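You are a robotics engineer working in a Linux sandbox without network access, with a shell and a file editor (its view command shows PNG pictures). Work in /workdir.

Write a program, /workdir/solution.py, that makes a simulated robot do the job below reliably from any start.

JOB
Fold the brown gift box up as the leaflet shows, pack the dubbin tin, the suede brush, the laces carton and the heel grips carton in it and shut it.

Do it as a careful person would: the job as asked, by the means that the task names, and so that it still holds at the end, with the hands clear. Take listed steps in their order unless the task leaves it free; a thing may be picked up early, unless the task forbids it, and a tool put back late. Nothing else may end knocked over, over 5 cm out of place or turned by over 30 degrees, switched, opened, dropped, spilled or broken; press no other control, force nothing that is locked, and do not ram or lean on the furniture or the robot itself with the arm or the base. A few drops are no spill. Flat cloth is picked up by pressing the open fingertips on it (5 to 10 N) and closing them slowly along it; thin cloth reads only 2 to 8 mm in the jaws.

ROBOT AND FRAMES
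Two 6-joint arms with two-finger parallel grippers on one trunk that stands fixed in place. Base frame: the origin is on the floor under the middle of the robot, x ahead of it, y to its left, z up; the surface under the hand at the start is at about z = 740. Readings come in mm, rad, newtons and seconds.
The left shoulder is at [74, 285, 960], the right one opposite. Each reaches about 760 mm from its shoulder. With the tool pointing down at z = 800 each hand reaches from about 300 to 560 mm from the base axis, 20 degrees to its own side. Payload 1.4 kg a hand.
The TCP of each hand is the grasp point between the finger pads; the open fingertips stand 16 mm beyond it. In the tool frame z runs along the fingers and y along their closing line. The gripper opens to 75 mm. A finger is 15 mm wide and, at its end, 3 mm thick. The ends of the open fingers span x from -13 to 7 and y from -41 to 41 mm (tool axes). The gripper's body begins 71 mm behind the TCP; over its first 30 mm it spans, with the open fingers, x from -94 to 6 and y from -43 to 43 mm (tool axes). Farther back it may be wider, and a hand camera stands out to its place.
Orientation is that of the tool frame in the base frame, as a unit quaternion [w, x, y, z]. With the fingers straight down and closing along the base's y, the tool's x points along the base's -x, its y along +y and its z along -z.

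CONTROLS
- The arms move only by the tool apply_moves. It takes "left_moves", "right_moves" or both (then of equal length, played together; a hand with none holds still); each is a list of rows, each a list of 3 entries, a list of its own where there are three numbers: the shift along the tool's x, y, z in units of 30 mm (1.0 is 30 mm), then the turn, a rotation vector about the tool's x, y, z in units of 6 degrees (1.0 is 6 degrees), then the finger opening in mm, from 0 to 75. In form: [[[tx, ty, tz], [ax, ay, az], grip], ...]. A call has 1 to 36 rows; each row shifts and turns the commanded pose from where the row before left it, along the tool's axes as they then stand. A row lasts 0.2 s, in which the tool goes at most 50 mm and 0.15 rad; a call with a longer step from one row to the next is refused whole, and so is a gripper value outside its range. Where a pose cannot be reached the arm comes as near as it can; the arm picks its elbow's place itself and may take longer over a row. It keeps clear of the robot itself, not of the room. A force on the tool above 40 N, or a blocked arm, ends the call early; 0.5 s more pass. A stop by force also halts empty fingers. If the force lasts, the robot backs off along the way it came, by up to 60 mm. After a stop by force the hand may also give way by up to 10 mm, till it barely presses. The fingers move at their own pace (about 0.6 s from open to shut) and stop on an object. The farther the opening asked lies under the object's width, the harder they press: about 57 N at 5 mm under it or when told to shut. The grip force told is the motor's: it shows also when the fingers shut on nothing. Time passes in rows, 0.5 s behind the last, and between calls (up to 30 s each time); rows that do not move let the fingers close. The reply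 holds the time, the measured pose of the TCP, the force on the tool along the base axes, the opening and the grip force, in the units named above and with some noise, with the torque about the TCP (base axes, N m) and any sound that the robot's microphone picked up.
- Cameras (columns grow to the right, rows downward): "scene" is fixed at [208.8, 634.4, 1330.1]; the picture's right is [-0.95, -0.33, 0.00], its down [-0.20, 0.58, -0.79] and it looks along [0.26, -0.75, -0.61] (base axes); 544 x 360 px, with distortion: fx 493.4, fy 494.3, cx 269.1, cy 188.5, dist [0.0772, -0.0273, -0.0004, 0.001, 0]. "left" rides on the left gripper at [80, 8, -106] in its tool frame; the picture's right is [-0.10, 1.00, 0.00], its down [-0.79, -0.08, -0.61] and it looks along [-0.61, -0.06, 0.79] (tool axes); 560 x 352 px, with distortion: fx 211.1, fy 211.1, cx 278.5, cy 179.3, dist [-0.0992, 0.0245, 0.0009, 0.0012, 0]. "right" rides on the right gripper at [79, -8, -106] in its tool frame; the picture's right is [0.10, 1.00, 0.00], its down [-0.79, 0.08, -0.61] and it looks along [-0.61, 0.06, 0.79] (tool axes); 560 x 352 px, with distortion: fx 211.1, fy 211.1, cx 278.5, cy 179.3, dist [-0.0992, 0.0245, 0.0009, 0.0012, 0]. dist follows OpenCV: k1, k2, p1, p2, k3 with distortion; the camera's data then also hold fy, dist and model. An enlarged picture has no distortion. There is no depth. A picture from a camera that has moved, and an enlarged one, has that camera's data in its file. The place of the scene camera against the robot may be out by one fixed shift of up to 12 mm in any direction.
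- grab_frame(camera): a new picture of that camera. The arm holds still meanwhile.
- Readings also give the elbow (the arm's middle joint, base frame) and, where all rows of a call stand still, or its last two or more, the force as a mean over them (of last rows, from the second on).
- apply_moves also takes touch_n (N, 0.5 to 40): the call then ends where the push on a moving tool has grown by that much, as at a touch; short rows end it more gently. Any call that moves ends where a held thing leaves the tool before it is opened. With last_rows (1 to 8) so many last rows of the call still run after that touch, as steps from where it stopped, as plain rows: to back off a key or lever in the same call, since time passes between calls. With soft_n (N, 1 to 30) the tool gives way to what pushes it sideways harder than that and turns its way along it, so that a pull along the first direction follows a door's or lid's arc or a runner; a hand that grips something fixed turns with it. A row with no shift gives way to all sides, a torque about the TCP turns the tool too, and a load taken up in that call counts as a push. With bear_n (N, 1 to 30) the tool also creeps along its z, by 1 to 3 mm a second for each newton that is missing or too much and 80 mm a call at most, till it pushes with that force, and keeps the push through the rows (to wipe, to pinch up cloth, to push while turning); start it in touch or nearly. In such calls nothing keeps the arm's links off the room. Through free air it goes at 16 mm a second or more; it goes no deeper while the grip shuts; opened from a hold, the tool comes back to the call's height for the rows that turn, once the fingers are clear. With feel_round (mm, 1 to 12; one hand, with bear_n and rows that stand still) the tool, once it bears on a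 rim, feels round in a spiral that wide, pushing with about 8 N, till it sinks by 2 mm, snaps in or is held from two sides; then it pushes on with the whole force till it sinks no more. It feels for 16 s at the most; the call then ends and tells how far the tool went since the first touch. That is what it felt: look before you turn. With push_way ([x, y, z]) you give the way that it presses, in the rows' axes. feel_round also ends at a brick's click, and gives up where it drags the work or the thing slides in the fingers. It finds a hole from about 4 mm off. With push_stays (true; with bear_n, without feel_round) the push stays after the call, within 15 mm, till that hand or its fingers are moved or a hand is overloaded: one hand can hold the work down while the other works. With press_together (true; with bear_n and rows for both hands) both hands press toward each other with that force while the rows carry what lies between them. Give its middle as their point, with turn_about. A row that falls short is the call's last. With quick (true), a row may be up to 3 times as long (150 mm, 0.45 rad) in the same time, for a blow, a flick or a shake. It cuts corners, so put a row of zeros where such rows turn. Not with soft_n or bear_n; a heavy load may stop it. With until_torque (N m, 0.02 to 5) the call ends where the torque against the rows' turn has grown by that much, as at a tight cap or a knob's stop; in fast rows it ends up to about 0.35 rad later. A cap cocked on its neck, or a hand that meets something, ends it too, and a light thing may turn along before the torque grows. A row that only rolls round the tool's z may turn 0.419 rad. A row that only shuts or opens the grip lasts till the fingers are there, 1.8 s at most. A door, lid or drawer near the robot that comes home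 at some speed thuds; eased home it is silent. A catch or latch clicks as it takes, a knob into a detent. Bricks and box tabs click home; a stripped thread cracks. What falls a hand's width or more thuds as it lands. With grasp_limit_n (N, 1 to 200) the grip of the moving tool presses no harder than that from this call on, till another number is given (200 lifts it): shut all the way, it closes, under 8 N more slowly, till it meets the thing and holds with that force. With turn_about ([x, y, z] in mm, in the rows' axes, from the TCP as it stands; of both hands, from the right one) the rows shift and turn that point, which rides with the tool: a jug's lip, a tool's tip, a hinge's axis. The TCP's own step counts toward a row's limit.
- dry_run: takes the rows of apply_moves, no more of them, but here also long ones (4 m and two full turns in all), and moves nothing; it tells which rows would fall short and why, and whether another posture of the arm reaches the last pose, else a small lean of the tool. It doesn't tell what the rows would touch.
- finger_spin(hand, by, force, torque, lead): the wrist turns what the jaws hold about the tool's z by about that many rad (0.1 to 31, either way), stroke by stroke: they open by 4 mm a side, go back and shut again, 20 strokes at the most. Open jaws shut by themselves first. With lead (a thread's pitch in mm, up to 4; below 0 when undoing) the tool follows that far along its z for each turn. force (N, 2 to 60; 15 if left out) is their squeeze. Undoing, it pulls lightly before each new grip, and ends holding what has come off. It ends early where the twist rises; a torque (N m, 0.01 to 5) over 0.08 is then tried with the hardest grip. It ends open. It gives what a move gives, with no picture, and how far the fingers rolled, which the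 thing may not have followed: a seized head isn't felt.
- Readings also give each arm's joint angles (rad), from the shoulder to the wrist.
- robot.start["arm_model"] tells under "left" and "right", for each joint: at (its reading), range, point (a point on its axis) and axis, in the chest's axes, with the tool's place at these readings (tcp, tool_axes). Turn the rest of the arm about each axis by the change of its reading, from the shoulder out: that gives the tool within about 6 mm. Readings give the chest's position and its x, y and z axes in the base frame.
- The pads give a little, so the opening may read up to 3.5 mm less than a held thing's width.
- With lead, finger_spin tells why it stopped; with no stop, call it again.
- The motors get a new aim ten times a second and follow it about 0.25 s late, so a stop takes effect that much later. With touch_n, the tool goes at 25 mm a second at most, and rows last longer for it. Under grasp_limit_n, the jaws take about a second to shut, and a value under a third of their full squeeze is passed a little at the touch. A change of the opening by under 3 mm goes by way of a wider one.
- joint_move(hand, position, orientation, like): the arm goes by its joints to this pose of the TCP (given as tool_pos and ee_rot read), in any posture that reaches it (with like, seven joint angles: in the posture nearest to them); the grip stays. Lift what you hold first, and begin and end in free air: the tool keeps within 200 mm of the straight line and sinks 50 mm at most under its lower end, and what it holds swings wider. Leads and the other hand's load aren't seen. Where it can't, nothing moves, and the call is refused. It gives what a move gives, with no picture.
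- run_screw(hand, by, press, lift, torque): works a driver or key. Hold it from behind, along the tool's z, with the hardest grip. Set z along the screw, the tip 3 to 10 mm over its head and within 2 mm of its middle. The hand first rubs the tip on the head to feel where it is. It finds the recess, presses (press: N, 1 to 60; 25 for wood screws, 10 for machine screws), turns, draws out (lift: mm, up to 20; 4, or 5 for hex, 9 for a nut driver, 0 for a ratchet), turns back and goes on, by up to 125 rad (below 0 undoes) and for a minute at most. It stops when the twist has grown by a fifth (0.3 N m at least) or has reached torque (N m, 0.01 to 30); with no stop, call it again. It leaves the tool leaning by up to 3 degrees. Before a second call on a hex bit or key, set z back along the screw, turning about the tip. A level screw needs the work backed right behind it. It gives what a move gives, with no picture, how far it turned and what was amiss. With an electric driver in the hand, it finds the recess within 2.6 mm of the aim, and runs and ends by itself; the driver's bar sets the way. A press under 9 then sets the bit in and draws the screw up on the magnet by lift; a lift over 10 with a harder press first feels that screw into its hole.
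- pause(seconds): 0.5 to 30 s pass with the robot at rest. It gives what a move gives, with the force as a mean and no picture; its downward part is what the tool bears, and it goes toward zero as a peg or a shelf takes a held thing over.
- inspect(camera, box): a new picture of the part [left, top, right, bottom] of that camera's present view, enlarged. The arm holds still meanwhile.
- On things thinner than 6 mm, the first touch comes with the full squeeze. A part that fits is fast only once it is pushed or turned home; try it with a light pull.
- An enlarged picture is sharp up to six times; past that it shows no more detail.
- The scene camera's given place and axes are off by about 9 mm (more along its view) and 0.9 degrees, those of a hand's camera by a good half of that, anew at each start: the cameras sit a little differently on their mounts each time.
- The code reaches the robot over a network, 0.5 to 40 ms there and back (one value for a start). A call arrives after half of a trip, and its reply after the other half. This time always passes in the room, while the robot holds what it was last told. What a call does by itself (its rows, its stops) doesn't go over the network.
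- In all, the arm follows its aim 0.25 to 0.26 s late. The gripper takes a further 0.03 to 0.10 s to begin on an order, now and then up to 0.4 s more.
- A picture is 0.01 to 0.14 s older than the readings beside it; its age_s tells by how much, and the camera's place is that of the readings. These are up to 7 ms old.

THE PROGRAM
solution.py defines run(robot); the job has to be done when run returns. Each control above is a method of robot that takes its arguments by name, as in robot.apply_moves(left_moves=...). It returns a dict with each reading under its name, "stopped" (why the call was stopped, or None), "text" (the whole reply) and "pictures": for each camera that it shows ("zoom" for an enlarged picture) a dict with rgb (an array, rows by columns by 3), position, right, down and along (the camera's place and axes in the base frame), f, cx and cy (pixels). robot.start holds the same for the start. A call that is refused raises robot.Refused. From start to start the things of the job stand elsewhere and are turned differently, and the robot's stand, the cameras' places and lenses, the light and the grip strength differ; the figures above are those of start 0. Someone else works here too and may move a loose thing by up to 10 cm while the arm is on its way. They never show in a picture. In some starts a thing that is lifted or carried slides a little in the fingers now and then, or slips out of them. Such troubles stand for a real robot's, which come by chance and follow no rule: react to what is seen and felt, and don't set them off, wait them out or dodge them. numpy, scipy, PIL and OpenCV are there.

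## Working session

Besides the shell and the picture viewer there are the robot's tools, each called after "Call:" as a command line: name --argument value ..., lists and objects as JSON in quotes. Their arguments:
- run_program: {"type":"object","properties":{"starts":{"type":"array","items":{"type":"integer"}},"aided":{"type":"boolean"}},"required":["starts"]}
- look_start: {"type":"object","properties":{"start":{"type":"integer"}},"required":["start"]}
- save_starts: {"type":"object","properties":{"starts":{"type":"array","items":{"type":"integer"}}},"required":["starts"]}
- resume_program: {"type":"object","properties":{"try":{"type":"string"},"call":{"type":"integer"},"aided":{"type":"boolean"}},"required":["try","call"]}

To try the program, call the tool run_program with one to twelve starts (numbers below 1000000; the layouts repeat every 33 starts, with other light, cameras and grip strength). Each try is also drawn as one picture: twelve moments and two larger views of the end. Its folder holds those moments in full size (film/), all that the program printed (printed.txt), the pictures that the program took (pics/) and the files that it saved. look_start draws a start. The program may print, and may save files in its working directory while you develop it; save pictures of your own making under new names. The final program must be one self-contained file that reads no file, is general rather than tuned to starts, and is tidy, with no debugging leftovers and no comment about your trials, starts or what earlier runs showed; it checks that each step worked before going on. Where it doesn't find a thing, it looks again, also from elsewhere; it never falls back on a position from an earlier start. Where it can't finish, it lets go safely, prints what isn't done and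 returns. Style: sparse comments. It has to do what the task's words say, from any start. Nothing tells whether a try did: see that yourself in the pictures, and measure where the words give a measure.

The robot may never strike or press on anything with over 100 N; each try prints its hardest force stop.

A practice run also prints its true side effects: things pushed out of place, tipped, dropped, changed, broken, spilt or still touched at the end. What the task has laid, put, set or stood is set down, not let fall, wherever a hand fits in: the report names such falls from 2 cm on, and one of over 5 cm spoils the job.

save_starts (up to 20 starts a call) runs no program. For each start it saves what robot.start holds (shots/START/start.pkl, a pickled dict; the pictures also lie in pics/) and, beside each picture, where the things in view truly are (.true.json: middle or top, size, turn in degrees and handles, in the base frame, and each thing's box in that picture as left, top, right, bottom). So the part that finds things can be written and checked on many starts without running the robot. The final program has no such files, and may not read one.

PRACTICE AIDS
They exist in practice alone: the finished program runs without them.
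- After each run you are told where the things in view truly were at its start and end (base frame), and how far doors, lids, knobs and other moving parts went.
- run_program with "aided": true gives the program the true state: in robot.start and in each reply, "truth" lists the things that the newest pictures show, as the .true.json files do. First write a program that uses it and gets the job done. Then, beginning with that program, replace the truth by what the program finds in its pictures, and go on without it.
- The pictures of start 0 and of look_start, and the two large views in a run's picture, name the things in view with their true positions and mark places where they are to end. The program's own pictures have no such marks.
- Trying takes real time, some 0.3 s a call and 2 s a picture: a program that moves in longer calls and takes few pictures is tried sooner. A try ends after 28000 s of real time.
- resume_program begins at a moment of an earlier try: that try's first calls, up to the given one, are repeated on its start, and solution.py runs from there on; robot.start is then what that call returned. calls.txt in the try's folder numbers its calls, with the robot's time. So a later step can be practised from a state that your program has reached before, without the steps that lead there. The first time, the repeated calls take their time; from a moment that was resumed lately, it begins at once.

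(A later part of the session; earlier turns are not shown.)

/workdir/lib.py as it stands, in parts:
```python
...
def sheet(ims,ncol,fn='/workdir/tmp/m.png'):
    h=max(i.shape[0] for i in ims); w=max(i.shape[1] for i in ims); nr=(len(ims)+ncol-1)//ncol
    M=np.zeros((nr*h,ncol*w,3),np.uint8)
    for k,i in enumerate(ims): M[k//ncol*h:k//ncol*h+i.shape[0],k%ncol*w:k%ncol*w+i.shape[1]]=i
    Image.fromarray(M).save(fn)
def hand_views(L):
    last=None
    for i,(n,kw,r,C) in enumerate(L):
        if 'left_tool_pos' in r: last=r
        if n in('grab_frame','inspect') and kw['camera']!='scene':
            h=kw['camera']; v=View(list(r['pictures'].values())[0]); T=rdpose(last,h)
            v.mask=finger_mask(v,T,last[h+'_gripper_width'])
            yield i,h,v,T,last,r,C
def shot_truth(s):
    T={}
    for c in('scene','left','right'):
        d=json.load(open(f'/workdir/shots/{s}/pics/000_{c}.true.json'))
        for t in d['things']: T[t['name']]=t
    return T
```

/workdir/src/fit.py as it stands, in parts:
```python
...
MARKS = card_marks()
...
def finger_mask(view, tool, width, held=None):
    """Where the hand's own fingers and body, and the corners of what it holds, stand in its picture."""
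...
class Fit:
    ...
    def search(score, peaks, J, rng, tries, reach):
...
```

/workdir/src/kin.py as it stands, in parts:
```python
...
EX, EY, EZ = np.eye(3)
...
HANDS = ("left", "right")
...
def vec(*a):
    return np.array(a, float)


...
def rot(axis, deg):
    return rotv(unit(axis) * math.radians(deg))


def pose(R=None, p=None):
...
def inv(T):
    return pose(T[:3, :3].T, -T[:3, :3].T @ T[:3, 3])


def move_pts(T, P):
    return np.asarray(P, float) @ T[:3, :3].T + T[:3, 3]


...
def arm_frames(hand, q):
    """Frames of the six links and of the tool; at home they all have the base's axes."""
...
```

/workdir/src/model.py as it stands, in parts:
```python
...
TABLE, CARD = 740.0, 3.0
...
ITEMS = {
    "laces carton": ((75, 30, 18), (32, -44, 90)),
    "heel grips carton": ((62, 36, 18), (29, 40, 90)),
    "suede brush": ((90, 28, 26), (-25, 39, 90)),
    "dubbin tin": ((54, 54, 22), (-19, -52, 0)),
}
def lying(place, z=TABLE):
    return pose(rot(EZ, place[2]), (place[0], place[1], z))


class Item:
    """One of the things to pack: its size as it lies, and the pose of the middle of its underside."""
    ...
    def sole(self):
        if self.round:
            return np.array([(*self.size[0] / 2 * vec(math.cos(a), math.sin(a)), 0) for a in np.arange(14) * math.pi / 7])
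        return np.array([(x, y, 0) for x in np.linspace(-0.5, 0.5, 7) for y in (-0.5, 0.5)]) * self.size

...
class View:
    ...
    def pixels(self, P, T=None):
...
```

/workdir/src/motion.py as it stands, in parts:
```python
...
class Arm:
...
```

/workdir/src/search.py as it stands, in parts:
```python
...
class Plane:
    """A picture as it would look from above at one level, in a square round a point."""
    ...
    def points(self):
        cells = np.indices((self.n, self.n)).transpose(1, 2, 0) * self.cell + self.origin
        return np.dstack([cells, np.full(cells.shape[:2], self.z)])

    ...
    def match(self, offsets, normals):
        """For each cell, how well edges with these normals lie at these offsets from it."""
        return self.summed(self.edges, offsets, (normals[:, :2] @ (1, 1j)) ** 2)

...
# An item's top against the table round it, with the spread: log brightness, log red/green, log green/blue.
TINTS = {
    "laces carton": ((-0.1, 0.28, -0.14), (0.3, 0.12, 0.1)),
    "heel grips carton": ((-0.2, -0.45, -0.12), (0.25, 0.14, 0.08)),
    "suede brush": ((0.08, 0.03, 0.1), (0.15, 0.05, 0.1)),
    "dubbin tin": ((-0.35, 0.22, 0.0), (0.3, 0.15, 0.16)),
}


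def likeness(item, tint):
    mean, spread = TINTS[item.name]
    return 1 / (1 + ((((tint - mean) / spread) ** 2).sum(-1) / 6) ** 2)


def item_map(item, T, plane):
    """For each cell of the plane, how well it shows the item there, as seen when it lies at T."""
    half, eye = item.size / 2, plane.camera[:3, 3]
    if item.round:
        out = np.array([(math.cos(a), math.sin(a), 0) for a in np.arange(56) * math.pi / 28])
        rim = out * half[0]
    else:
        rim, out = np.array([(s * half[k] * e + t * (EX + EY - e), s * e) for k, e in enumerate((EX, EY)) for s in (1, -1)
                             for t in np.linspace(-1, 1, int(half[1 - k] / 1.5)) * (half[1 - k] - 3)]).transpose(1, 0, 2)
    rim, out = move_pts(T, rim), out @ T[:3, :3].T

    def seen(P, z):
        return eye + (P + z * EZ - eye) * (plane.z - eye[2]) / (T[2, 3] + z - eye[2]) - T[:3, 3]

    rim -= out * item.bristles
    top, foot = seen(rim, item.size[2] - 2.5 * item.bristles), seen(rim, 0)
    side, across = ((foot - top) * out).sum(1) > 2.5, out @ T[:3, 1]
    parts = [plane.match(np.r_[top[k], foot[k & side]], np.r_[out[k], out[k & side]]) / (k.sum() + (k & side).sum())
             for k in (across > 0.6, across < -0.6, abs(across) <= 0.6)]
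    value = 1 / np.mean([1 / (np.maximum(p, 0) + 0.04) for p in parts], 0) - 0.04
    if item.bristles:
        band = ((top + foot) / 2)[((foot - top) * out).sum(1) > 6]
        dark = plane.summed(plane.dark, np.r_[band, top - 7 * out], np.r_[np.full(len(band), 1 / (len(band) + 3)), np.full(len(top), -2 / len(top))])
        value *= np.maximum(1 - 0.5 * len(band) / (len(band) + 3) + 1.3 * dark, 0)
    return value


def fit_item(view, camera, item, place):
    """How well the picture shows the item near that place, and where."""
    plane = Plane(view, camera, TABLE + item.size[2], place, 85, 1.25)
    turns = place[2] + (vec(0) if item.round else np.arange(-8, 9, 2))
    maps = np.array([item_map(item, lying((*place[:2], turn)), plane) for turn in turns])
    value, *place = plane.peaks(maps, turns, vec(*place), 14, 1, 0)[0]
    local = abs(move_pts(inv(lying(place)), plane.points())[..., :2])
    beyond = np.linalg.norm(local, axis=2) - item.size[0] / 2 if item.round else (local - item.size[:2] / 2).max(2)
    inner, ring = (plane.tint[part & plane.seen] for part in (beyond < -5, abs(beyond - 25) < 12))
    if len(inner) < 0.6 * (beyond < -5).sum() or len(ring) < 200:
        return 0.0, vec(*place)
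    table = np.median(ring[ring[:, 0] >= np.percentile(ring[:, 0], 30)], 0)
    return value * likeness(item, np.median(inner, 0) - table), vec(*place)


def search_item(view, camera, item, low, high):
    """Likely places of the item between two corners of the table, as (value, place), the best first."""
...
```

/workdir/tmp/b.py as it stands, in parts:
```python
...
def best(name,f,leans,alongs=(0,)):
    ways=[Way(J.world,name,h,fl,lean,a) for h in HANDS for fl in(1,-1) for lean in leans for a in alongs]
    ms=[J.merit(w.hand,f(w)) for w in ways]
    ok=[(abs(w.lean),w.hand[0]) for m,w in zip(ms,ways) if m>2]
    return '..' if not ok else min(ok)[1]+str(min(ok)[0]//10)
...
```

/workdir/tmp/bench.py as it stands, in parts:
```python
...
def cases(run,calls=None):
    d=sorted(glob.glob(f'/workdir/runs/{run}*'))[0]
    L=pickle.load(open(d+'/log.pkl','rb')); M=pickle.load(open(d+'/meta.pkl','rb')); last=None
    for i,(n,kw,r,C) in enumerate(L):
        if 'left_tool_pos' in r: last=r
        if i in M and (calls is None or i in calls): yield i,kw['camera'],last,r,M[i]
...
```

View /workdir/tmp/m.png

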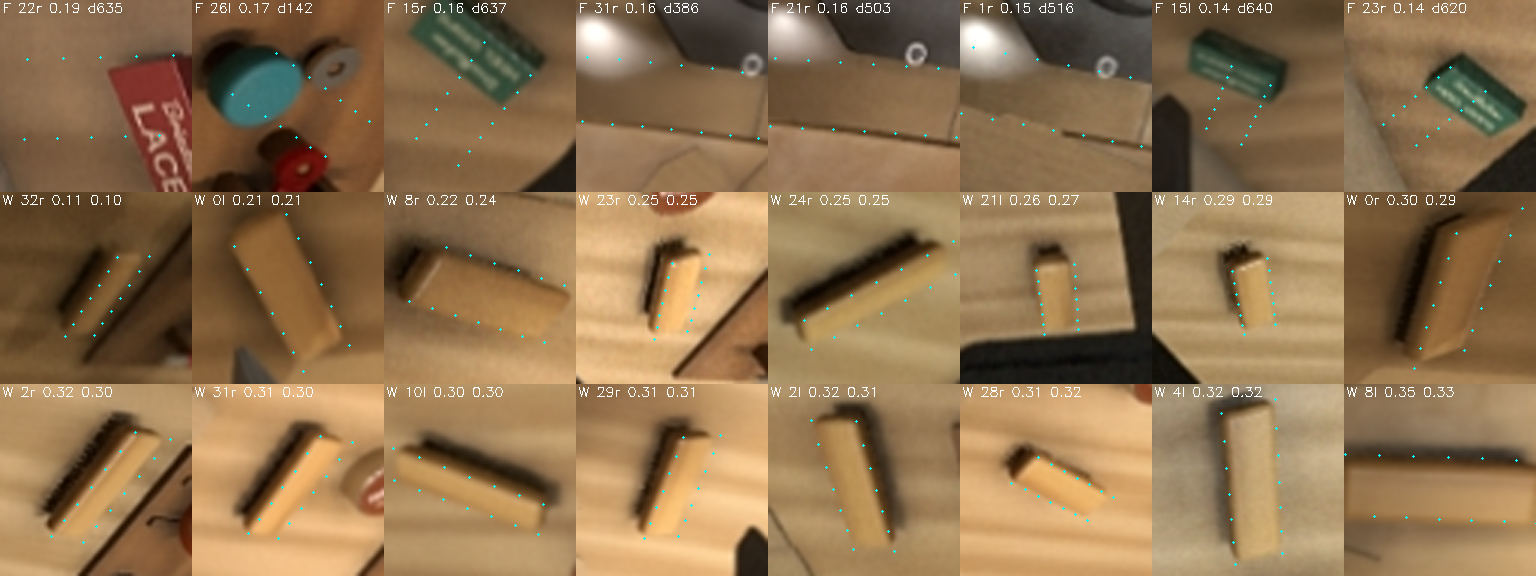

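```bash
cd /workdir && cat > tmp/i4.py <<'EOF'
from lib import *
np.set_printoptions(precision=2)
for d in sorted(glob.glob('runs/071*')):
    L=pickle.load(open(d+'/log.pkl','rb')); M=pickle.load(open(d+'/meta.pkl','rb'))
    for i,h,v,T,last,r,C in list(hand_views(L))[4:]:
        m=M[i]; k=12*HANDS.index(h); q=Arm(h,last).q
        cam=arm_frames(h,q+np.radians(m['mean'][k:k+6]+m['mean'][k+6:k+12]))[-1]@m['mount']; v.mask=finger_mask(v,v.T@inv(m['mount']),last[h+'_gripper_width'])
        t=min((t for t in r['truth'] if t['name'] in ITEMS),key=lambda t:np.linalg.norm(vec(*t['centre'])-T[:3,3])); tr=vec(*t['centre'][:2],t['yaw'])
        t0=time.time(); F=search_item(v,cam,Item(t['name'],0),tr[:2]-100,tr[:2]+140)
        print(d[-7:],i,t['name'][:6],f'{time.time()-t0:.1f}s',[(round(f[0],2),(f[1]-tr).round().tolist()) for f in F if np.linalg.norm(f[1][:2]-F[0][1][:2])>20 or f is F[0]][:2])
T=shot_truth(3)
for n,t in T.items():
    if not n.startswith('brown'): print(n,t.get('centre') or t.get('top'),t.get('size'),t.get('yaw'))
EOF
./py tmp/i4.py; cat tmp/lay.py; ./py tmp/lay.py
```

```text
_start0 13 dubbin 0.2s [(np.float64(0.15), [-10.0, -6.0, 173.0]), (np.float64(0.04), [-18.0, 22.0, 173.0])]
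_start0 15 suede  0.4s [(np.float64(0.32), [4.0, -1.0, 181.0]), (np.float64(0.12), [-30.0, -21.0, 181.0])]
_start0 18 laces  0.3s [(np.float64(0.34), [4.0, 0.0, 181.0]), (np.float64(0.2), [25.0, 5.0, 181.0])]
start16 13 dubbin 0.2s [(np.float64(0.06), [-2.0, -4.0, 132.0]), (np.float64(0.06), [-48.0, 94.0, 132.0])]
start16 15 suede  0.4s [(np.float64(0.14), [-21.0, -29.0, 2.0]), (np.float64(0.12), [-5.0, -6.0, 0.0])]
start16 18 laces  0.3s [(np.float64(0.18), [-8.0, 35.0, 184.0]), (np.float64(0.14), [5.0, -18.0, 179.0])]
start16 20 heel g 0.3s [(np.float64(0.31), [-2.0, 8.0, 2.0]), (np.float64(0.09), [-22.0, 6.0, -91.0])]
_start3 13 dubbin 0.1s [(np.float64(0.1), [5.0, -9.0, -79.0]), (np.float64(0.06), [61.0, 135.0, -79.0])]
_start3 15 suede  0.4s [(np.float64(0.11), [18.0, -4.0, -2.0]), (np.float64(0.05), [-8.0, 12.0, 0.0])]
_start3 18 laces  0.3s [(np.float64(0.34), [2.0, 0.0, 2.0]), (np.float64(0.17), [6.0, 20.0, 4.0])]
_start3 20 heel g 0.3s [(np.float64(0.41), [14.0, 6.0, 176.0]), (np.float64(0.19), [38.0, -8.0, 176.0])]
_start9 13 dubbin 0.1s [(np.float64(0.21), [-1.0, -14.0, -32.0]), (np.float64(0.05), [-36.0, -51.0, -32.0])]
_start9 15 suede  0.4s [(np.float64(0.06), [-12.0, 64.0, 192.0]), (np.float64(0.06), [-22.0, 36.0, 270.0])]
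_start9 18 laces  0.3s [(np.float64(0.34), [1.0, 5.0, 0.0]), (np.float64(0.14), [1.0, 34.0, 2.0])]
_start9 20 heel g 0.3s [(np.float64(0.22), [0.0, 4.0, 180.0])]
dubbin tin [456.0, 93.0, 751.0] [54.0, 54.0, 22.0] 79.0
suede brush [573.0, 135.0, 753.0] [90.0, 28.0, 26.0] 148.0
laces carton [389.0, -449.0, 749.0] [75.0, 30.0, 18.0] 77.0
heel grips carton [566.0, -340.0, 749.0] [62.0, 36.0, 18.0] -28.0
skate wheel [342.0, 277.0, 776.0] [56.0, 55.0, 30.0] 0.0
blue barrel cushion [423.0, 372.0, 754.0] [24.0, 23.0, 12.0] -90.0
yellow cone cushion [423.0, 317.0, 754.0] [24.0, 23.0, 12.0] -90.0
thumb nut [423.0, 262.0, 756.0] [27.0, 26.0, 16.0] -90.0
from lib import *
for s in range(33):
    st=pickle.load(open(f'shots/{s}/start.pkl','rb')); p=st['pictures']['scene']; v=View(p); T=shot_truth(s)
    c=v.on_level(v.c,740)
    pb=T.get('parts board'); lf=T.get('leaflet')
    print(s,v.T[:3,3],'aims',c[:2],'f',round(p['f']),v.size,'L',np.array(st['left_tool_pos']),'R',np.array(st['right_tool_pos']),'board',pb and pb['centre'][:2],'leaf',lf and lf['centre'][:2])
print(pb,lf)
0 [ 208.8  634.4 1330.1] aims [456.5 -83. ] f 493 [544. 360.] L [272.1  30.8 952.9] R [ 342.4 -288.6  994.1] board None leaf None
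1 [ 115.5  801.7 1501.7] aims [ 546.5 -221.2] f 493 [544. 360.] L [272.8   7.3 953.6] R [ 299.3 -257.3 1002.9] board None leaf None
2 [ 321.4  600.1 1635.6] aims [ 482.  -134.6] f 493 [544. 360.] L [281.1 439.1 991.8] R [ 278.5 -184.2 1011.6] board None leaf None
3 [ 305.1  -54.8 1798.2] aims [445.6   9.3] f 422 [544. 360.] L [300.7 393.2 949.5] R [ 360.1 -256.   950.6] board None leaf None
4 [  94.2  528.3 1524.5] aims [ 399.9 -136.4] f 474 [544. 360.] L [ 260.1   77.8 1014.9] R [ 298.3 -146.   980. ] board None leaf None
5 [ 268.2  528.1 1392.1] aims [ 455. -109.] f 493 [544. 360.] L [270.7  -4.1 980.6] R [ 319.3 -231.4  950.6] board None leaf None
6 [ 252.1  541.6 1426.4] aims [550.5 -82.9] f 492 [544. 360.] L [320.1 102.5 978.7] R [ 324.6 -223.6  949.9] board None leaf None
7 [ 207.4   40.6 1791.6] aims [403.9  55.3] f 440 [544. 360.] L [300.6 398.7 946.7] R [ 326.6 -221.   950.6] board None leaf None
8 [ 246.5  606.5 1403.7] aims [540.9 -83.1] f 470 [544. 360.] L [321.1  88.4 950.9] R [ 356.4 -168.   950.6] board None leaf None
9 [ 277.6  547.7 1489.1] aims [ 460.5 -142. ] f 378 [544. 360.] L [325.6  84.  951.1] R [ 291.6 -160.1  986.2] board None leaf None
10 [ 339.1  562.4 1635.6] aims [ 493.5 -107.2] f 493 [544. 360.] L [358.8 471.  951.5] R [ 343.8 -194.7  950.5] board None leaf None
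11 [ 143.6  -53.9 2111. ] aims [439.6  80.8] f 493 [544. 360.] L [ 282.6  436.  1013.9] R [ 297.8 -148.7  973.6] board None leaf None
12 [ 225.2  467.3 1572.8] aims [500.1 -67.9] f 418 [544. 360.] L [ 254.9   92.4 1018.7] R [ 304.9 -131.   951.5] board None leaf None
13 [ 155.9  736.2 1339.4] aims [ 313.4 -119.4] f 479 [544. 360.] L [316.6 100.4 951.2] R [ 324.4 -224.7  950.4] board None leaf None
14 [  -5.5  151.4 2062.9] aims [ 479.4 -126.9] f 493 [544. 360.] L [265.3  56.9 953.5] R [ 295.7 -260.   998.1] board None leaf None
15 [ 178.3  595.8 1472.8] aims [469.6  -9.6] f 446 [544. 360.] L [309.6 123.9 989.2] R [ 356.2 -167.8  950.7] board None leaf None
16 [-463.9 1350.9 2126.9] aims [ 474.1 -227.8] f 493 [544. 360.] L [322.   82.3 951.4] R [ 349.  -294.1  950.5] board None leaf None
17 [ 105.3  482.8 1629.9] aims [368.5 -24.6] f 395 [544. 360.] L [ 289.6  422.1 1009.2] R [ 343.1 -195.6  950.8] board None leaf None
18 [ 199.5  503.8 1379.1] aims [ 560.8 -173.6] f 387 [544. 360.] L [271.8  38.8 951.9] R [ 326.7 -220.6  950. ] board None leaf None
19 [ 135.3  442.9 1594.4] aims [453.1 -92.5] f 321 [544. 360.] L [303.3 390.8 949.7] R [ 329.8 -257.8  950.9] board None leaf None
20 [ 176.7  843.7 1535.6] aims [527.8 -86.5] f 493 [544. 360.] L [ 268.6   41.7 1003.3] R [ 323.5 -225.4  950.7] board None leaf None
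21 [ 139.2  857.9 1510.4] aims [ 542.9 -231.4] f 493 [544. 360.] L [272.3  26.  952.4] R [ 293.3 -264.8 1006.9] board None leaf None
22 [ 329.1  640.4 1346.5] aims [ 511.4 -121.4] f 363 [544. 360.] L [267.9  58.2 951.6] R [ 340.6 -196.5  950.1] board None leaf None
23 [ 323.3  602.  1371.9] aims [ 471.2 -166.5] f 382 [544. 360.] L [ 260.2   76.9 1001. ] R [ 297. -149.  992.] board None leaf None
24 [ 293.4  609.7 1566.5] aims [457. -41.] f 346 [544. 360.] L [372.7 448.3 951.3] R [ 344.5 -270.5  977.5] board [463.0, 367.0] leaf None
25 [ 145.5  544.9 1430. ] aims [513.4 -16.3] f 440 [544. 360.] L [ 258.6   93.1 1011.1] R [ 305.5 -128.8  952. ] board None leaf None
26 [ 165.1  -84.4 1744.2] aims [370.1 -80.8] f 443 [544. 360.] L [271.7  26.3 953.5] R [ 274.6 -284.5 1006.1] board None leaf None
27 [ 164.8  404.6 1493.5] aims [471.1 -84.1] f 424 [544. 360.] L [265.9  66.8 974.2] R [ 341.7 -196.5  951.4] board None leaf None
28 [-107.7  945.7 2050. ] aims [394.7 -90.7] f 493 [544. 360.] L [307.1 124.7 950.6] R [ 300.7 -142.  1019.5] board None leaf None
29 [  42.6  853.5 1560.7] aims [ 586.  -128.1] f 493 [544. 360.] L [325.2  79.6 952.1] R [ 287.3 -169.7 1015.1] board None leaf None
30 [ 263.7  653.2 1417. ] aims [415.5 -61.6] f 464 [544. 360.] L [261.7  75.9 996.2] R [ 336.5 -205.9  950.5] board None leaf None
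31 [ 322.4 -143.9 1759.7] aims [ 465.  -163.2] f 396 [544. 360.] L [270.  -20.1 953.1] R [ 288.8 -300.4 1024. ] board None leaf None
32 [ 138.6 -289.9 1745.2] aims [ 363.  -145.5] f 314 [544. 360.] L [270.4  42.  951.7] R [ 283.6 -274.  1004.5] board None leaf None
None None
```

```bash
cd /workdir && cat > tmp/i4.py <<'EOF'
from lib import *
np.set_printoptions(precision=2); ims=[]
for d in sorted(glob.glob('runs/071*')):
    L=pickle.load(open(d+'/log.pkl','rb')); M=pickle.load(open(d+'/meta.pkl','rb'))
    for i,h,v,T,last,r,C in list(hand_views(L))[4:]:
        m=M[i]; k=12*HANDS.index(h); q=Arm(h,last).q
        cam=arm_frames(h,q+np.radians(m['mean'][k:k+6]+m['mean'][k+6:k+12]))[-1]@m['mount']; v.mask=finger_mask(v,v.T@inv(m['mount']),last[h+'_gripper_width'])
        t=min((t for t in r['truth'] if t['name'] in ITEMS),key=lambda t:np.linalg.norm(vec(*t['centre'])-T[:3,3])); tr=vec(*t['centre'][:2],t['yaw'])
        it=Item(t['name'],0); F=search_item(v,cam,it,tr[:2]-100,tr[:2]+140)
        print(d[-7:],i,t['name'][:6],[(round(float(f[0]),2),(f[1]-tr).round().tolist()) for f in F if np.linalg.norm(f[1][:2]-F[0][1][:2])>20 or f is F[0]][:2])
        im=v.rgb.copy()
        for pl,c in((tr,(0,255,0)),(F[0][1],(0,255,255))):
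            for q in v.pixels(move_pts(lying(pl),it.sole()+(0,0,it.size[2])),cam): cv2.circle(im,tuple(q.astype(int).tolist()),1,c,-1)
        im=cv2.resize(im[:200,170:390],None,fx=1.4,fy=1.4); cv2.putText(im,f'{d[-7:]} {F[0][0]:.2f}',(2,12),0,.45,(255,255,255),1); ims.append(im)
sheet(ims,5)
EOF
./py tmp/i4.py >/dev/null
```

```text
(no output)
```

View /workdir/tmp/m.png

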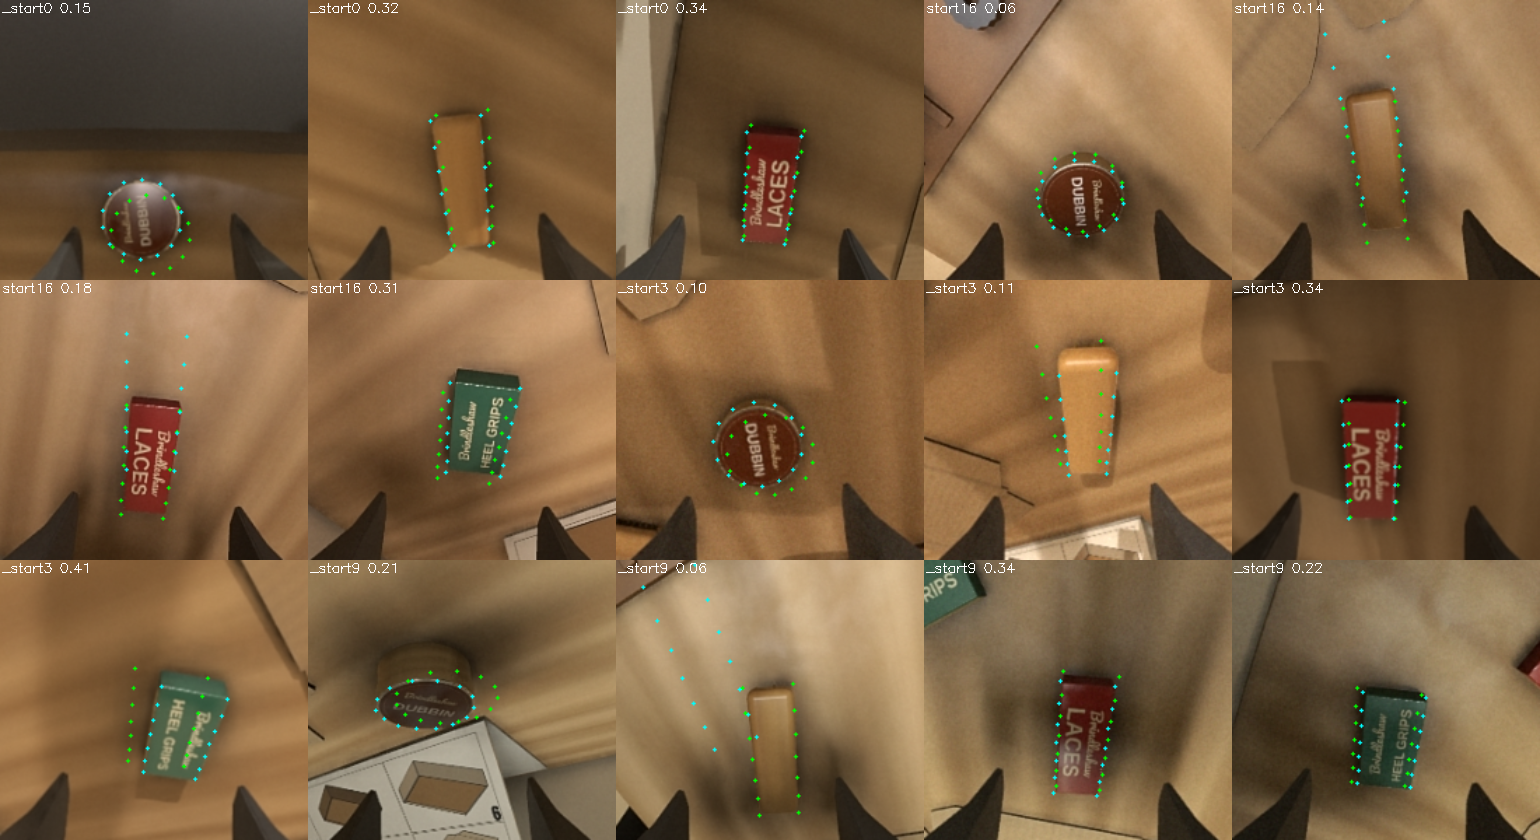

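```bash
cd /workdir && python3 - <<'EOF'
p='/workdir/src/search.py'; s=open(p).read()
s=s.replace("place, 85, 1.25)","place, 90, 1.8)").replace("    rim -= out * item.bristles\n","    rim -= out * (item.bristles or item.round)\n")
open(p,'w').write(s)
p='/workdir/tmp/i4.py'; s=open(p).read()
s=s.replace("F=search_item(v,cam,it,tr[:2]-100,tr[:2]+140)","FF=[search_item(v,pose(p=dz*EZ)@cam,it,tr[:2]-100,tr[:2]+140) for dz in(-14,-7,0,7,14)]; F=max(FF,key=lambda F:F[0][0]); print(np.array([F[0][0] for F in FF]),end=' ')")
open(p,'w').write(s)
EOF
./py tmp/i4.py; ./py tmp/i1.py
```

```text
[0.16 0.19 0.18 0.19 0.16] _start0 13 dubbin [(0.19, [-10.0, -8.0, 173.0]), (0.05, [-18.0, 22.0, 173.0])]
[0.32 0.34 0.34 0.32 0.26] _start0 15 suede  [(0.34, [4.0, -2.0, 181.0]), (0.13, [-30.0, -20.0, 179.0])]
[0.35 0.39 0.4  0.39 0.36] _start0 18 laces  [(0.4, [3.0, -1.0, 181.0]), (0.08, [-58.0, 104.0, 188.0])]
[0.08 0.1  0.13 0.14 0.1 ] start16 13 dubbin [(0.14, [-50.0, 97.0, 132.0]), (0.1, [-5.0, -7.0, 132.0])]
[0.1  0.13 0.15 0.17 0.17] start16 15 suede  [(0.17, [-1.0, -2.0, 0.0]), (0.16, [-21.0, -28.0, -2.0])]
[0.12 0.15 0.17 0.2  0.19] start16 18 laces  [(0.2, [1.0, 0.0, 179.0]), (0.13, [-7.0, 40.0, 180.0])]
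[0.29 0.33 0.38 0.39 0.36] start16 20 heel g [(0.39, [0.0, 7.0, 0.0]), (0.13, [-20.0, 6.0, -95.0])]
[0.13 0.15 0.16 0.15 0.16] _start3 13 dubbin [(0.16, [9.0, 0.0, -79.0]), (0.07, [63.0, 151.0, -79.0])]
[0.15 0.16 0.14 0.11 0.08] _start3 15 suede  [(0.16, [10.0, 1.0, -2.0]), (0.14, [28.0, -9.0, 2.0])]
[0.28 0.38 0.4  0.37 0.35] _start3 18 laces  [(0.4, [2.0, -1.0, 2.0]), (0.21, [6.0, 20.0, 4.0])]
[0.35 0.42 0.42 0.35 0.25] _start3 20 heel g [(0.42, [13.0, 7.0, 178.0]), (0.19, [38.0, -8.0, 174.0])]
[0.09 0.19 0.25 0.16 0.07] _start9 13 dubbin [(0.25, [-2.0, -12.0, -32.0]), (0.06, [-22.0, 5.0, -32.0])]
[0.06 0.06 0.07 0.08 0.08] _start9 15 suede  [(0.08, [-2.0, -6.0, 180.0]), (0.07, [-100.0, 124.0, 111.0])]
[0.26 0.32 0.37 0.36 0.32] _start9 18 laces  [(0.37, [2.0, 3.0, 0.0]), (0.14, [2.0, 30.0, 0.0])]
[0.18 0.23 0.25 0.25 0.21] _start9 20 heel g [(0.25, [0.0, 4.0, 180.0]), (0.06, [-8.0, -14.0, 268.0])]
laces carton 36 t 1.27 found first 36
  true [0.22 0.31 0.34 0.4  0.45] at truth [0.2  0.31 0.34 0.39 0.45] err [1.93 2.89] [0.5 1.5]  false [0.07 0.09 0.1  0.13]
     false 13r 0.129 [254.   169.64 165.  ]
     false 8r 0.116 [563.   269.64  62.  ]
     false 4l 0.112 [440.   242.14  20.5 ]
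     weak 16r 347 0.22 0.204
     weak 13r 319 0.268 0.263
     weak 12l 622 0.291 0.277
     weak 6r 366 0.312 0.313
heel grips carton 20 t 1.24 found first 20
  true [0.27 0.3  0.34 0.38 0.42] at truth [0.26 0.3  0.33 0.38 0.42] err [2.27 2.98] [0.5 1.1]  false [0.03 0.04 0.06 0.07]
     false 26l 0.073 [419.3  301.44  43.  ]
     false 24r 0.073 [ 748.5  -310.73  180.5 ]
     false 25r 0.067 [230.1 -88.2  88.5]
     weak 17r 389 0.267 0.262
     weak 6l 578 0.277 0.271
     weak 25l 597 0.305 0.298
     weak 32r 433 0.308 0.3
suede brush 33 t 1.46 found first 32
  true [0.13 0.3  0.37 0.41 0.5 ] at truth [0.13 0.31 0.36 0.41 0.5 ] err [2.3  3.13] [1. 2.]  false [0.11 0.14 0.18 0.22]
     false 22r 0.219 [ 289.5  -383.93   92.  ]
     false 21r 0.207 [ 231.5  -203.21   94.  ]
     false 31r 0.192 [ 234.   -241.41   93.5 ]
     weak 32r 669 0.134 0.13
     weak 0l 372 0.236 0.221
     weak 8r 445 0.267 0.272
     weak 24r 543 0.301 0.312
dubbin tin 35 t 0.47 found first 34
  true [0.07 0.28 0.35 0.38 0.42] at truth [0.07 0.27 0.33 0.36 0.4 ] err [1.76 3.6 ] [0. 0.]  false [0.1  0.11 0.12 0.15]
     false 31r 0.151 [ 222.2  -367.84    0.  ]
     false 14r 0.141 [325.2  272.14   0.  ]
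     false 21r 0.134 [ 224.   -243.21    0.  ]
     weak 13l 316 0.071 0.068
     weak 32r 566 0.188 0.172
     weak 6r 498 0.238 0.237
     weak 3r 496 0.273 0.259
```

```bash
cd /workdir && cat > tmp/i5.py <<'EOF'
from lib import *
import lib
np.set_printoptions(precision=2); ims=[]
_l=likeness; last_t=[0]
def lk(item,t):
    if t.ndim==1: last_t[0]=t
    return _l(item,t)
lib.likeness=lk
for d in sorted(glob.glob('runs/071*')):
    L=pickle.load(open(d+'/log.pkl','rb')); M=pickle.load(open(d+'/meta.pkl','rb'))
    for i,h,v,T,last,r,C in list(hand_views(L))[4:]:
        m=M[i]; k=12*HANDS.index(h); q=Arm(h,last).q
        cam=arm_frames(h,q+np.radians(m['mean'][k:k+6]+m['mean'][k+6:k+12]))[-1]@m['mount']; v.mask=finger_mask(v,v.T@inv(m['mount']),last[h+'_gripper_width'])
        t=min((t for t in r['truth'] if t['name'] in ITEMS),key=lambda t:np.linalg.norm(vec(*t['centre'])-T[:3,3])); tr=vec(*t['centre'][:2],t['yaw'])
        it=Item(t['name'],0); val,pl=fit_item(v,cam,it,tr); l=_l(it,last_t[0])
        print(d[-7:],t['name'][:6],f'{val:.2f} edge {val/l:.2f} like {l:.2f}',last_t[0])
EOF
./py tmp/i5.py
```

```text
_start0 dubbin 0.19 edge 0.38 like 0.50 [-0.08 -0.01 -0.27]
_start0 suede  0.35 edge 0.36 like 0.98 [0.01 0.06 0.13]
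_start0 laces  0.39 edge 0.42 like 0.93 [-0.07  0.42 -0.19]
start16 dubbin 0.09 edge 0.31 like 0.29 [-1.01  0.42  0.28]
start16 suede  0.14 edge 0.29 like 0.49 [-0.23  0.09  0.16]
start16 laces  0.12 edge 0.48 like 0.24 [-0.55  0.62 -0.09]
start16 heel g 0.36 edge 0.42 like 0.85 [-0.54 -0.56 -0.09]
_start3 dubbin 0.15 edge 0.30 like 0.48 [-0.79  0.4   0.26]
_start3 suede  0.11 edge 0.11 like 1.00 [0.08 0.03 0.11]
_start3 laces  0.37 edge 0.41 like 0.91 [-0.22  0.43 -0.18]
_start3 heel g 0.40 edge 0.40 like 1.00 [-0.2  -0.43 -0.16]
_start9 dubbin 0.24 edge 0.37 like 0.65 [-0.77  0.02 -0.14]
_start9 suede  0.06 edge 0.28 like 0.22 [-0.35  0.1   0.2 ]
_start9 laces  0.37 edge 0.39 like 0.96 [-0.43  0.25 -0.12]
_start9 heel g 0.24 edge 0.43 like 0.56 [-0.74 -0.47 -0.06]
```

```bash
cd /workdir && python3 - <<'EOF'
p='/workdir/src/search.py'; s=open(p).read()
i=s.index('TINTS = {'); j=s.index('def likeness')
s=s[:i]+'''TINTS = {
    "laces carton": ((-0.25, 0.38, -0.14), (0.45, 0.17, 0.1)),
    "heel grips carton": ((-0.35, -0.48, -0.11), (0.4, 0.14, 0.08)),
    "suede brush": ((-0.03, 0.05, 0.12), (0.24, 0.05, 0.09)),
    "dubbin tin": ((-0.5, 0.24, 0.03), (0.42, 0.2, 0.22)),
}


'''+s[j:]
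s=s.replace("""        band = ((top + foot) / 2)[((foot - top) * out).sum(1) > 6]""","""        band = ((top + 2 * foot) / 3)[((foot - top) * out).sum(1) > np.where(abs(across) > 0.6, 6, 18)]""")
open(p,'w').write(s)
p='/workdir/tmp/i4.py'; s=open(p).read()
s=s.replace("(-14,-7,0,7,14)","(-8,0,8)")
open(p,'w').write(s)
EOF
./py tmp/i4.py; ./py tmp/i1.py
```

```text
[0.24 0.24 0.24] _start0 13 dubbin [(0.24, [-10.0, -8.0, 173.0]), (0.06, [-18.0, 22.0, 173.0])]
[0.34 0.35 0.31] _start0 15 suede  [(0.35, [4.0, -1.0, 181.0]), (0.14, [-31.0, -21.0, 181.0])]
[0.42 0.43 0.4 ] _start0 18 laces  [(0.43, [4.0, -1.0, 181.0]), (0.09, [-58.0, 104.0, 188.0])]
[0.17 0.24 0.25] start16 13 dubbin [(0.25, [-6.0, -8.0, 132.0]), (0.14, [-50.0, 97.0, 132.0])]
[0.24 0.28 0.3 ] start16 15 suede  [(0.3, [-3.0, -4.0, 0.0]), (0.17, [-22.0, -28.0, -2.0])]
[0.29 0.38 0.45] start16 18 laces  [(0.45, [1.0, 0.0, 179.0]), (0.12, [-7.0, 40.0, 180.0])]
[0.38 0.44 0.44] start16 20 heel g [(0.44, [2.0, 6.0, 0.0]), (0.13, [-18.0, 4.0, -95.0])]
[0.24 0.27 0.27] _start3 13 dubbin [(0.27, [8.0, -5.0, -79.0]), (0.07, [61.0, 145.0, -79.0])]
[0.27 0.23 0.17] _start3 15 suede  [(0.27, [9.0, 2.0, 0.0]), (0.08, [-22.0, 24.0, -4.0])]
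[0.4  0.42 0.39] _start3 18 laces  [(0.42, [2.0, -1.0, 2.0]), (0.19, [6.0, 20.0, 4.0])]
[0.41 0.42 0.32] _start3 20 heel g [(0.42, [13.0, 7.0, 178.0]), (0.18, [38.0, -8.0, 174.0])]
[0.23 0.34 0.19] _start9 13 dubbin [(0.34, [-2.0, -12.0, -32.0]), (0.07, [-22.0, 5.0, -32.0])]
[0.14 0.2  0.23] _start9 15 suede  [(0.23, [-2.0, -7.0, 180.0]), (0.15, [5.0, 14.0, 178.0])]
[0.34 0.39 0.37] _start9 18 laces  [(0.39, [1.0, 4.0, 2.0]), (0.16, [2.0, 30.0, 0.0])]
[0.38 0.42 0.38] _start9 20 heel g [(0.42, [0.0, 4.0, 180.0]), (0.09, [-8.0, -14.0, 268.0])]
laces carton 36 t 1.21 found first 36
  true [0.26 0.31 0.35 0.41 0.46] at truth [0.26 0.31 0.34 0.4  0.45] err [1.93 2.89] [0.5 1.5]  false [0.08 0.09 0.1  0.13]
     false 13r 0.126 [254.   169.64 165.  ]
     false 3l 0.125 [339.5  328.24  92.  ]
     false 32l 0.114 [307.   259.64  92.  ]
     weak 13r 319 0.263 0.259
     weak 0l 560 0.287 0.294
     weak 6r 366 0.3 0.301
     weak 12l 622 0.3 0.287
heel grips carton 20 t 1.18 found first 20
  true [0.26 0.3  0.34 0.39 0.42] at truth [0.26 0.29 0.33 0.38 0.42] err [2.27 2.98] [0.5 1.1]  false [0.03 0.06 0.12 0.18]
     false 7r 0.184 [432.5  310.34  71.5 ]
     false 18r 0.165 [487.5  309.64  67.5 ]
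     false 24r 0.157 [487.5  307.14  73.5 ]
     weak 17r 389 0.26 0.255
     weak 6l 578 0.276 0.269
     weak 32r 433 0.304 0.297
     weak 25l 597 0.305 0.298
suede brush 33 t 1.39 found first 33
  true [0.15 0.32 0.38 0.41 0.51] at truth [0.16 0.31 0.38 0.41 0.5 ] err [2.05 3.69] [0.5 1.9]  false [0.1  0.13 0.16 0.25]
     false 21r 0.247 [ 231.5 -203.2   94. ]
     false 31r 0.217 [ 234.   -241.41   93.5 ]
     false 5r 0.168 [304.   160.03  92.  ]
     weak 32r 669 0.153 0.155
     weak 0l 372 0.279 0.266
     weak 21l 544 0.312 0.308
     weak 4l 411 0.315 0.308
dubbin tin 35 t 0.44 found first 35
  true [0.13 0.28 0.37 0.41 0.44] at truth [0.12 0.27 0.35 0.4  0.43] err [1.76 3.6 ] [0. 0.]  false [0.11 0.12 0.13 0.17]
     false 28r 0.168 [685.3  -39.29   0.  ]
     false 31r 0.161 [ 222.2  -367.84    0.  ]
     false 15r 0.157 [745.3 -65.7   0. ]
     weak 13l 316 0.126 0.123
     weak 32r 566 0.199 0.183
     weak 6r 498 0.245 0.244
     weak 3r 496 0.277 0.263
```

```bash
cd /workdir; cat > tmp/w1.py <<'EOF'
from lib import *
V=pickle.load(open('tmp/views.pkl','rb')); ims=[]
def line(v,cam,axis,centre,low,high,half):
    p=Plane(v,cam,TABLE,centre,300,2.5); best=[]
    for a in np.arange(-8,8.1,1):
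        R=rot(EZ,a+90*axis); off=np.arange(-half,half,2.5)[:,None]*R[:,1]
        m=p.match(off,np.tile(R[:,0],(len(off),1)))/len(off); c=p.points()[...,axis]
        row=(m[:,p.n//2],c[:,0]) if axis==0 else (m[p.n//2],c[0])
        ok=(row[1]>low)&(row[1]<high); k=np.argmax(np.where(ok,row[0],-9)); best.append((round(row[0][k],2),row[1][k].round(),a))
    return max(best)
for d in V:
    if d['tag'][-1]!='r': continue
    v=View(d['pic']); v.mask=d['mask']
    w=line(v,d['cam'],1,(430,-480),-620,-370,170); e=line(v,d['cam'],0,(240,-150),140,340,200)
    P=np.concatenate([move_pts(lying(p),Item(n,0).sole()) for n,p in d['items'].items()]); B=move_pts(lying(d['box']) if np.ndim(d['box'])==1 else d['box'],np.c_[MARKS[:,:2],0*MARKS[:,0]])
    A=np.r_[P,B]
    print(d['tag'],'wall',*w,'items ymin',P[:,1].min().round(),'gap',(P[:,1].min()-w[1]).round(),'ymax',P[:,1].max().round(),'span to board',(w[1]+785-P[:,1].max()).round(),'| edge',*e,'xmin',A[:,0].min().round(),'xmax',A[:,0].max().round())
EOF
./py tmp/w1.py
```

```text
0r wall 0.22 -450.0 2.0 items ymin -399.0 gap 51.0 ymax 194.0 span to board 141.0 | edge 0.06 288.0 -2.0 xmin 179.0 xmax 645.0
1r wall 0.25 -498.0 0.0 items ymin -444.0 gap 54.0 ymax 171.0 span to board 116.0 | edge 0.3 250.0 1.0 xmin 245.0 xmax 689.0
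2r wall 0.25 -495.0 0.0 items ymin -422.0 gap 73.0 ymax 233.0 span to board 57.0 | edge 0.25 300.0 0.0 xmin 251.0 xmax 698.0
3r wall 0.25 -545.0 0.0 items ymin -489.0 gap 56.0 ymax 171.0 span to board 69.0 | edge 0.08 285.0 3.0 xmin 259.0 xmax 715.0
4r wall 0.25 -445.0 0.0 items ymin -324.0 gap 121.0 ymax 257.0 span to board 83.0 | edge 0.24 202.0 1.0 xmin 209.0 xmax 640.0
5r wall 0.26 -498.0 0.0 items ymin -363.0 gap 135.0 ymax 148.0 span to board 139.0 | edge 0.09 262.0 2.0 xmin 174.0 xmax 615.0
6r wall 0.24 -448.0 1.0 items ymin -394.0 gap 54.0 ymax 275.0 span to board 62.0 | edge 0.44 250.0 0.0 xmin 242.0 xmax 698.0
7r wall 0.26 -498.0 0.0 items ymin -401.0 gap 97.0 ymax 155.0 span to board 132.0 | edge 0.08 300.0 5.0 xmin 191.0 xmax 645.0
8r wall 0.21 -448.0 0.0 items ymin -409.0 gap 39.0 ymax 291.0 span to board 46.0 | edge 0.4 300.0 0.0 xmin 312.0 xmax 767.0
9r wall 0.23 -448.0 1.0 items ymin -380.0 gap 68.0 ymax 261.0 span to board 76.0 | edge 0.41 250.0 0.0 xmin 256.0 xmax 721.0
10r wall 0.24 -495.0 0.0 items ymin -451.0 gap 44.0 ymax 260.0 span to board 30.0 | edge 0.24 300.0 0.0 xmin 276.0 xmax 730.0
11r wall 0.21 -445.0 0.0 items ymin -338.0 gap 107.0 ymax 260.0 span to board 80.0 | edge 0.29 250.0 0.0 xmin 225.0 xmax 679.0
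12r wall 0.25 -440.0 -1.0 items ymin -309.0 gap 131.0 ymax 302.0 span to board 43.0 | edge 0.35 250.0 0.0 xmin 230.0 xmax 679.0
13r wall 0.25 -448.0 0.0 items ymin -362.0 gap 86.0 ymax 287.0 span to board 50.0 | edge 0.07 218.0 -7.0 xmin 185.0 xmax 629.0
14r wall 0.23 -498.0 0.0 items ymin -380.0 gap 118.0 ymax 231.0 span to board 56.0 | edge 0.36 200.0 1.0 xmin 185.0 xmax 640.0
15r wall 0.22 -448.0 0.0 items ymin -374.0 gap 74.0 ymax 292.0 span to board 45.0 | edge 0.04 325.0 1.0 xmin 237.0 xmax 687.0
16r wall 0.25 -498.0 0.0 items ymin -403.0 gap 95.0 ymax 229.0 span to board 58.0 | edge 0.1 292.0 0.0 xmin 196.0 xmax 627.0
17r wall 0.3 -495.0 1.0 items ymin -430.0 gap 65.0 ymax 262.0 span to board 28.0 | edge 0.04 328.0 2.0 xmin 218.0 xmax 670.0
18r wall 0.27 -498.0 0.0 items ymin -393.0 gap 105.0 ymax 202.0 span to board 85.0 | edge 0.28 250.0 0.0 xmin 229.0 xmax 678.0
19r wall 0.22 -495.0 0.0 items ymin -461.0 gap 34.0 ymax 174.0 span to board 116.0 | edge 0.44 298.0 0.0 xmin 335.0 xmax 657.0
20r wall 0.27 -498.0 0.0 items ymin -425.0 gap 73.0 ymax 205.0 span to board 82.0 | edge 0.3 250.0 0.0 xmin 225.0 xmax 672.0
21r wall 0.28 -498.0 0.0 items ymin -406.0 gap 92.0 ymax 166.0 span to board 121.0 | edge 0.44 250.0 0.0 xmin 282.0 xmax 725.0
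22r wall 0.26 -448.0 0.0 items ymin -407.0 gap 41.0 ymax 281.0 span to board 56.0 | edge 0.22 250.0 1.0 xmin 248.0 xmax 693.0
23r wall 0.19 -450.0 1.0 items ymin -402.0 gap 48.0 ymax 272.0 span to board 63.0 | edge 0.36 248.0 0.0 xmin 254.0 xmax 685.0
24r wall 0.25 -498.0 0.0 items ymin -457.0 gap 41.0 ymax 176.0 span to board 111.0 | edge 0.36 250.0 0.0 xmin 275.0 xmax 711.0
25r wall 0.25 -442.0 0.0 items ymin -289.0 gap 153.0 ymax 293.0 span to board 50.0 | edge 0.3 250.0 0.0 xmin 232.0 xmax 668.0
26r wall 0.22 -545.0 0.0 items ymin -457.0 gap 88.0 ymax 201.0 span to board 39.0 | edge 0.26 158.0 0.0 xmin 80.0 xmax 581.0
27r wall 0.23 -445.0 0.0 items ymin -374.0 gap 71.0 ymax 222.0 span to board 118.0 | edge 0.35 248.0 1.0 xmin 267.0 xmax 723.0
28r wall 0.26 -445.0 0.0 items ymin -350.0 gap 95.0 ymax 259.0 span to board 81.0 | edge 0.1 160.0 1.0 xmin 171.0 xmax 608.0
29r wall 0.24 -448.0 0.0 items ymin -314.0 gap 134.0 ymax 231.0 span to board 106.0 | edge 0.33 300.0 0.0 xmin 288.0 xmax 729.0
30r wall 0.21 -448.0 0.0 items ymin -389.0 gap 59.0 ymax 285.0 span to board 52.0 | edge 0.07 320.0 -3.0 xmin 204.0 xmax 653.0
31r wall 0.25 -548.0 0.0 items ymin -514.0 gap 34.0 ymax 198.0 span to board 39.0 | edge 0.39 250.0 0.0 xmin 244.0 xmax 693.0
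32r wall 0.2 -550.0 2.0 items ymin -472.0 gap 78.0 ymax 188.0 span to board 47.0 | edge 0.48 248.0 0.0 xmin 275.0 xmax 726.0
```

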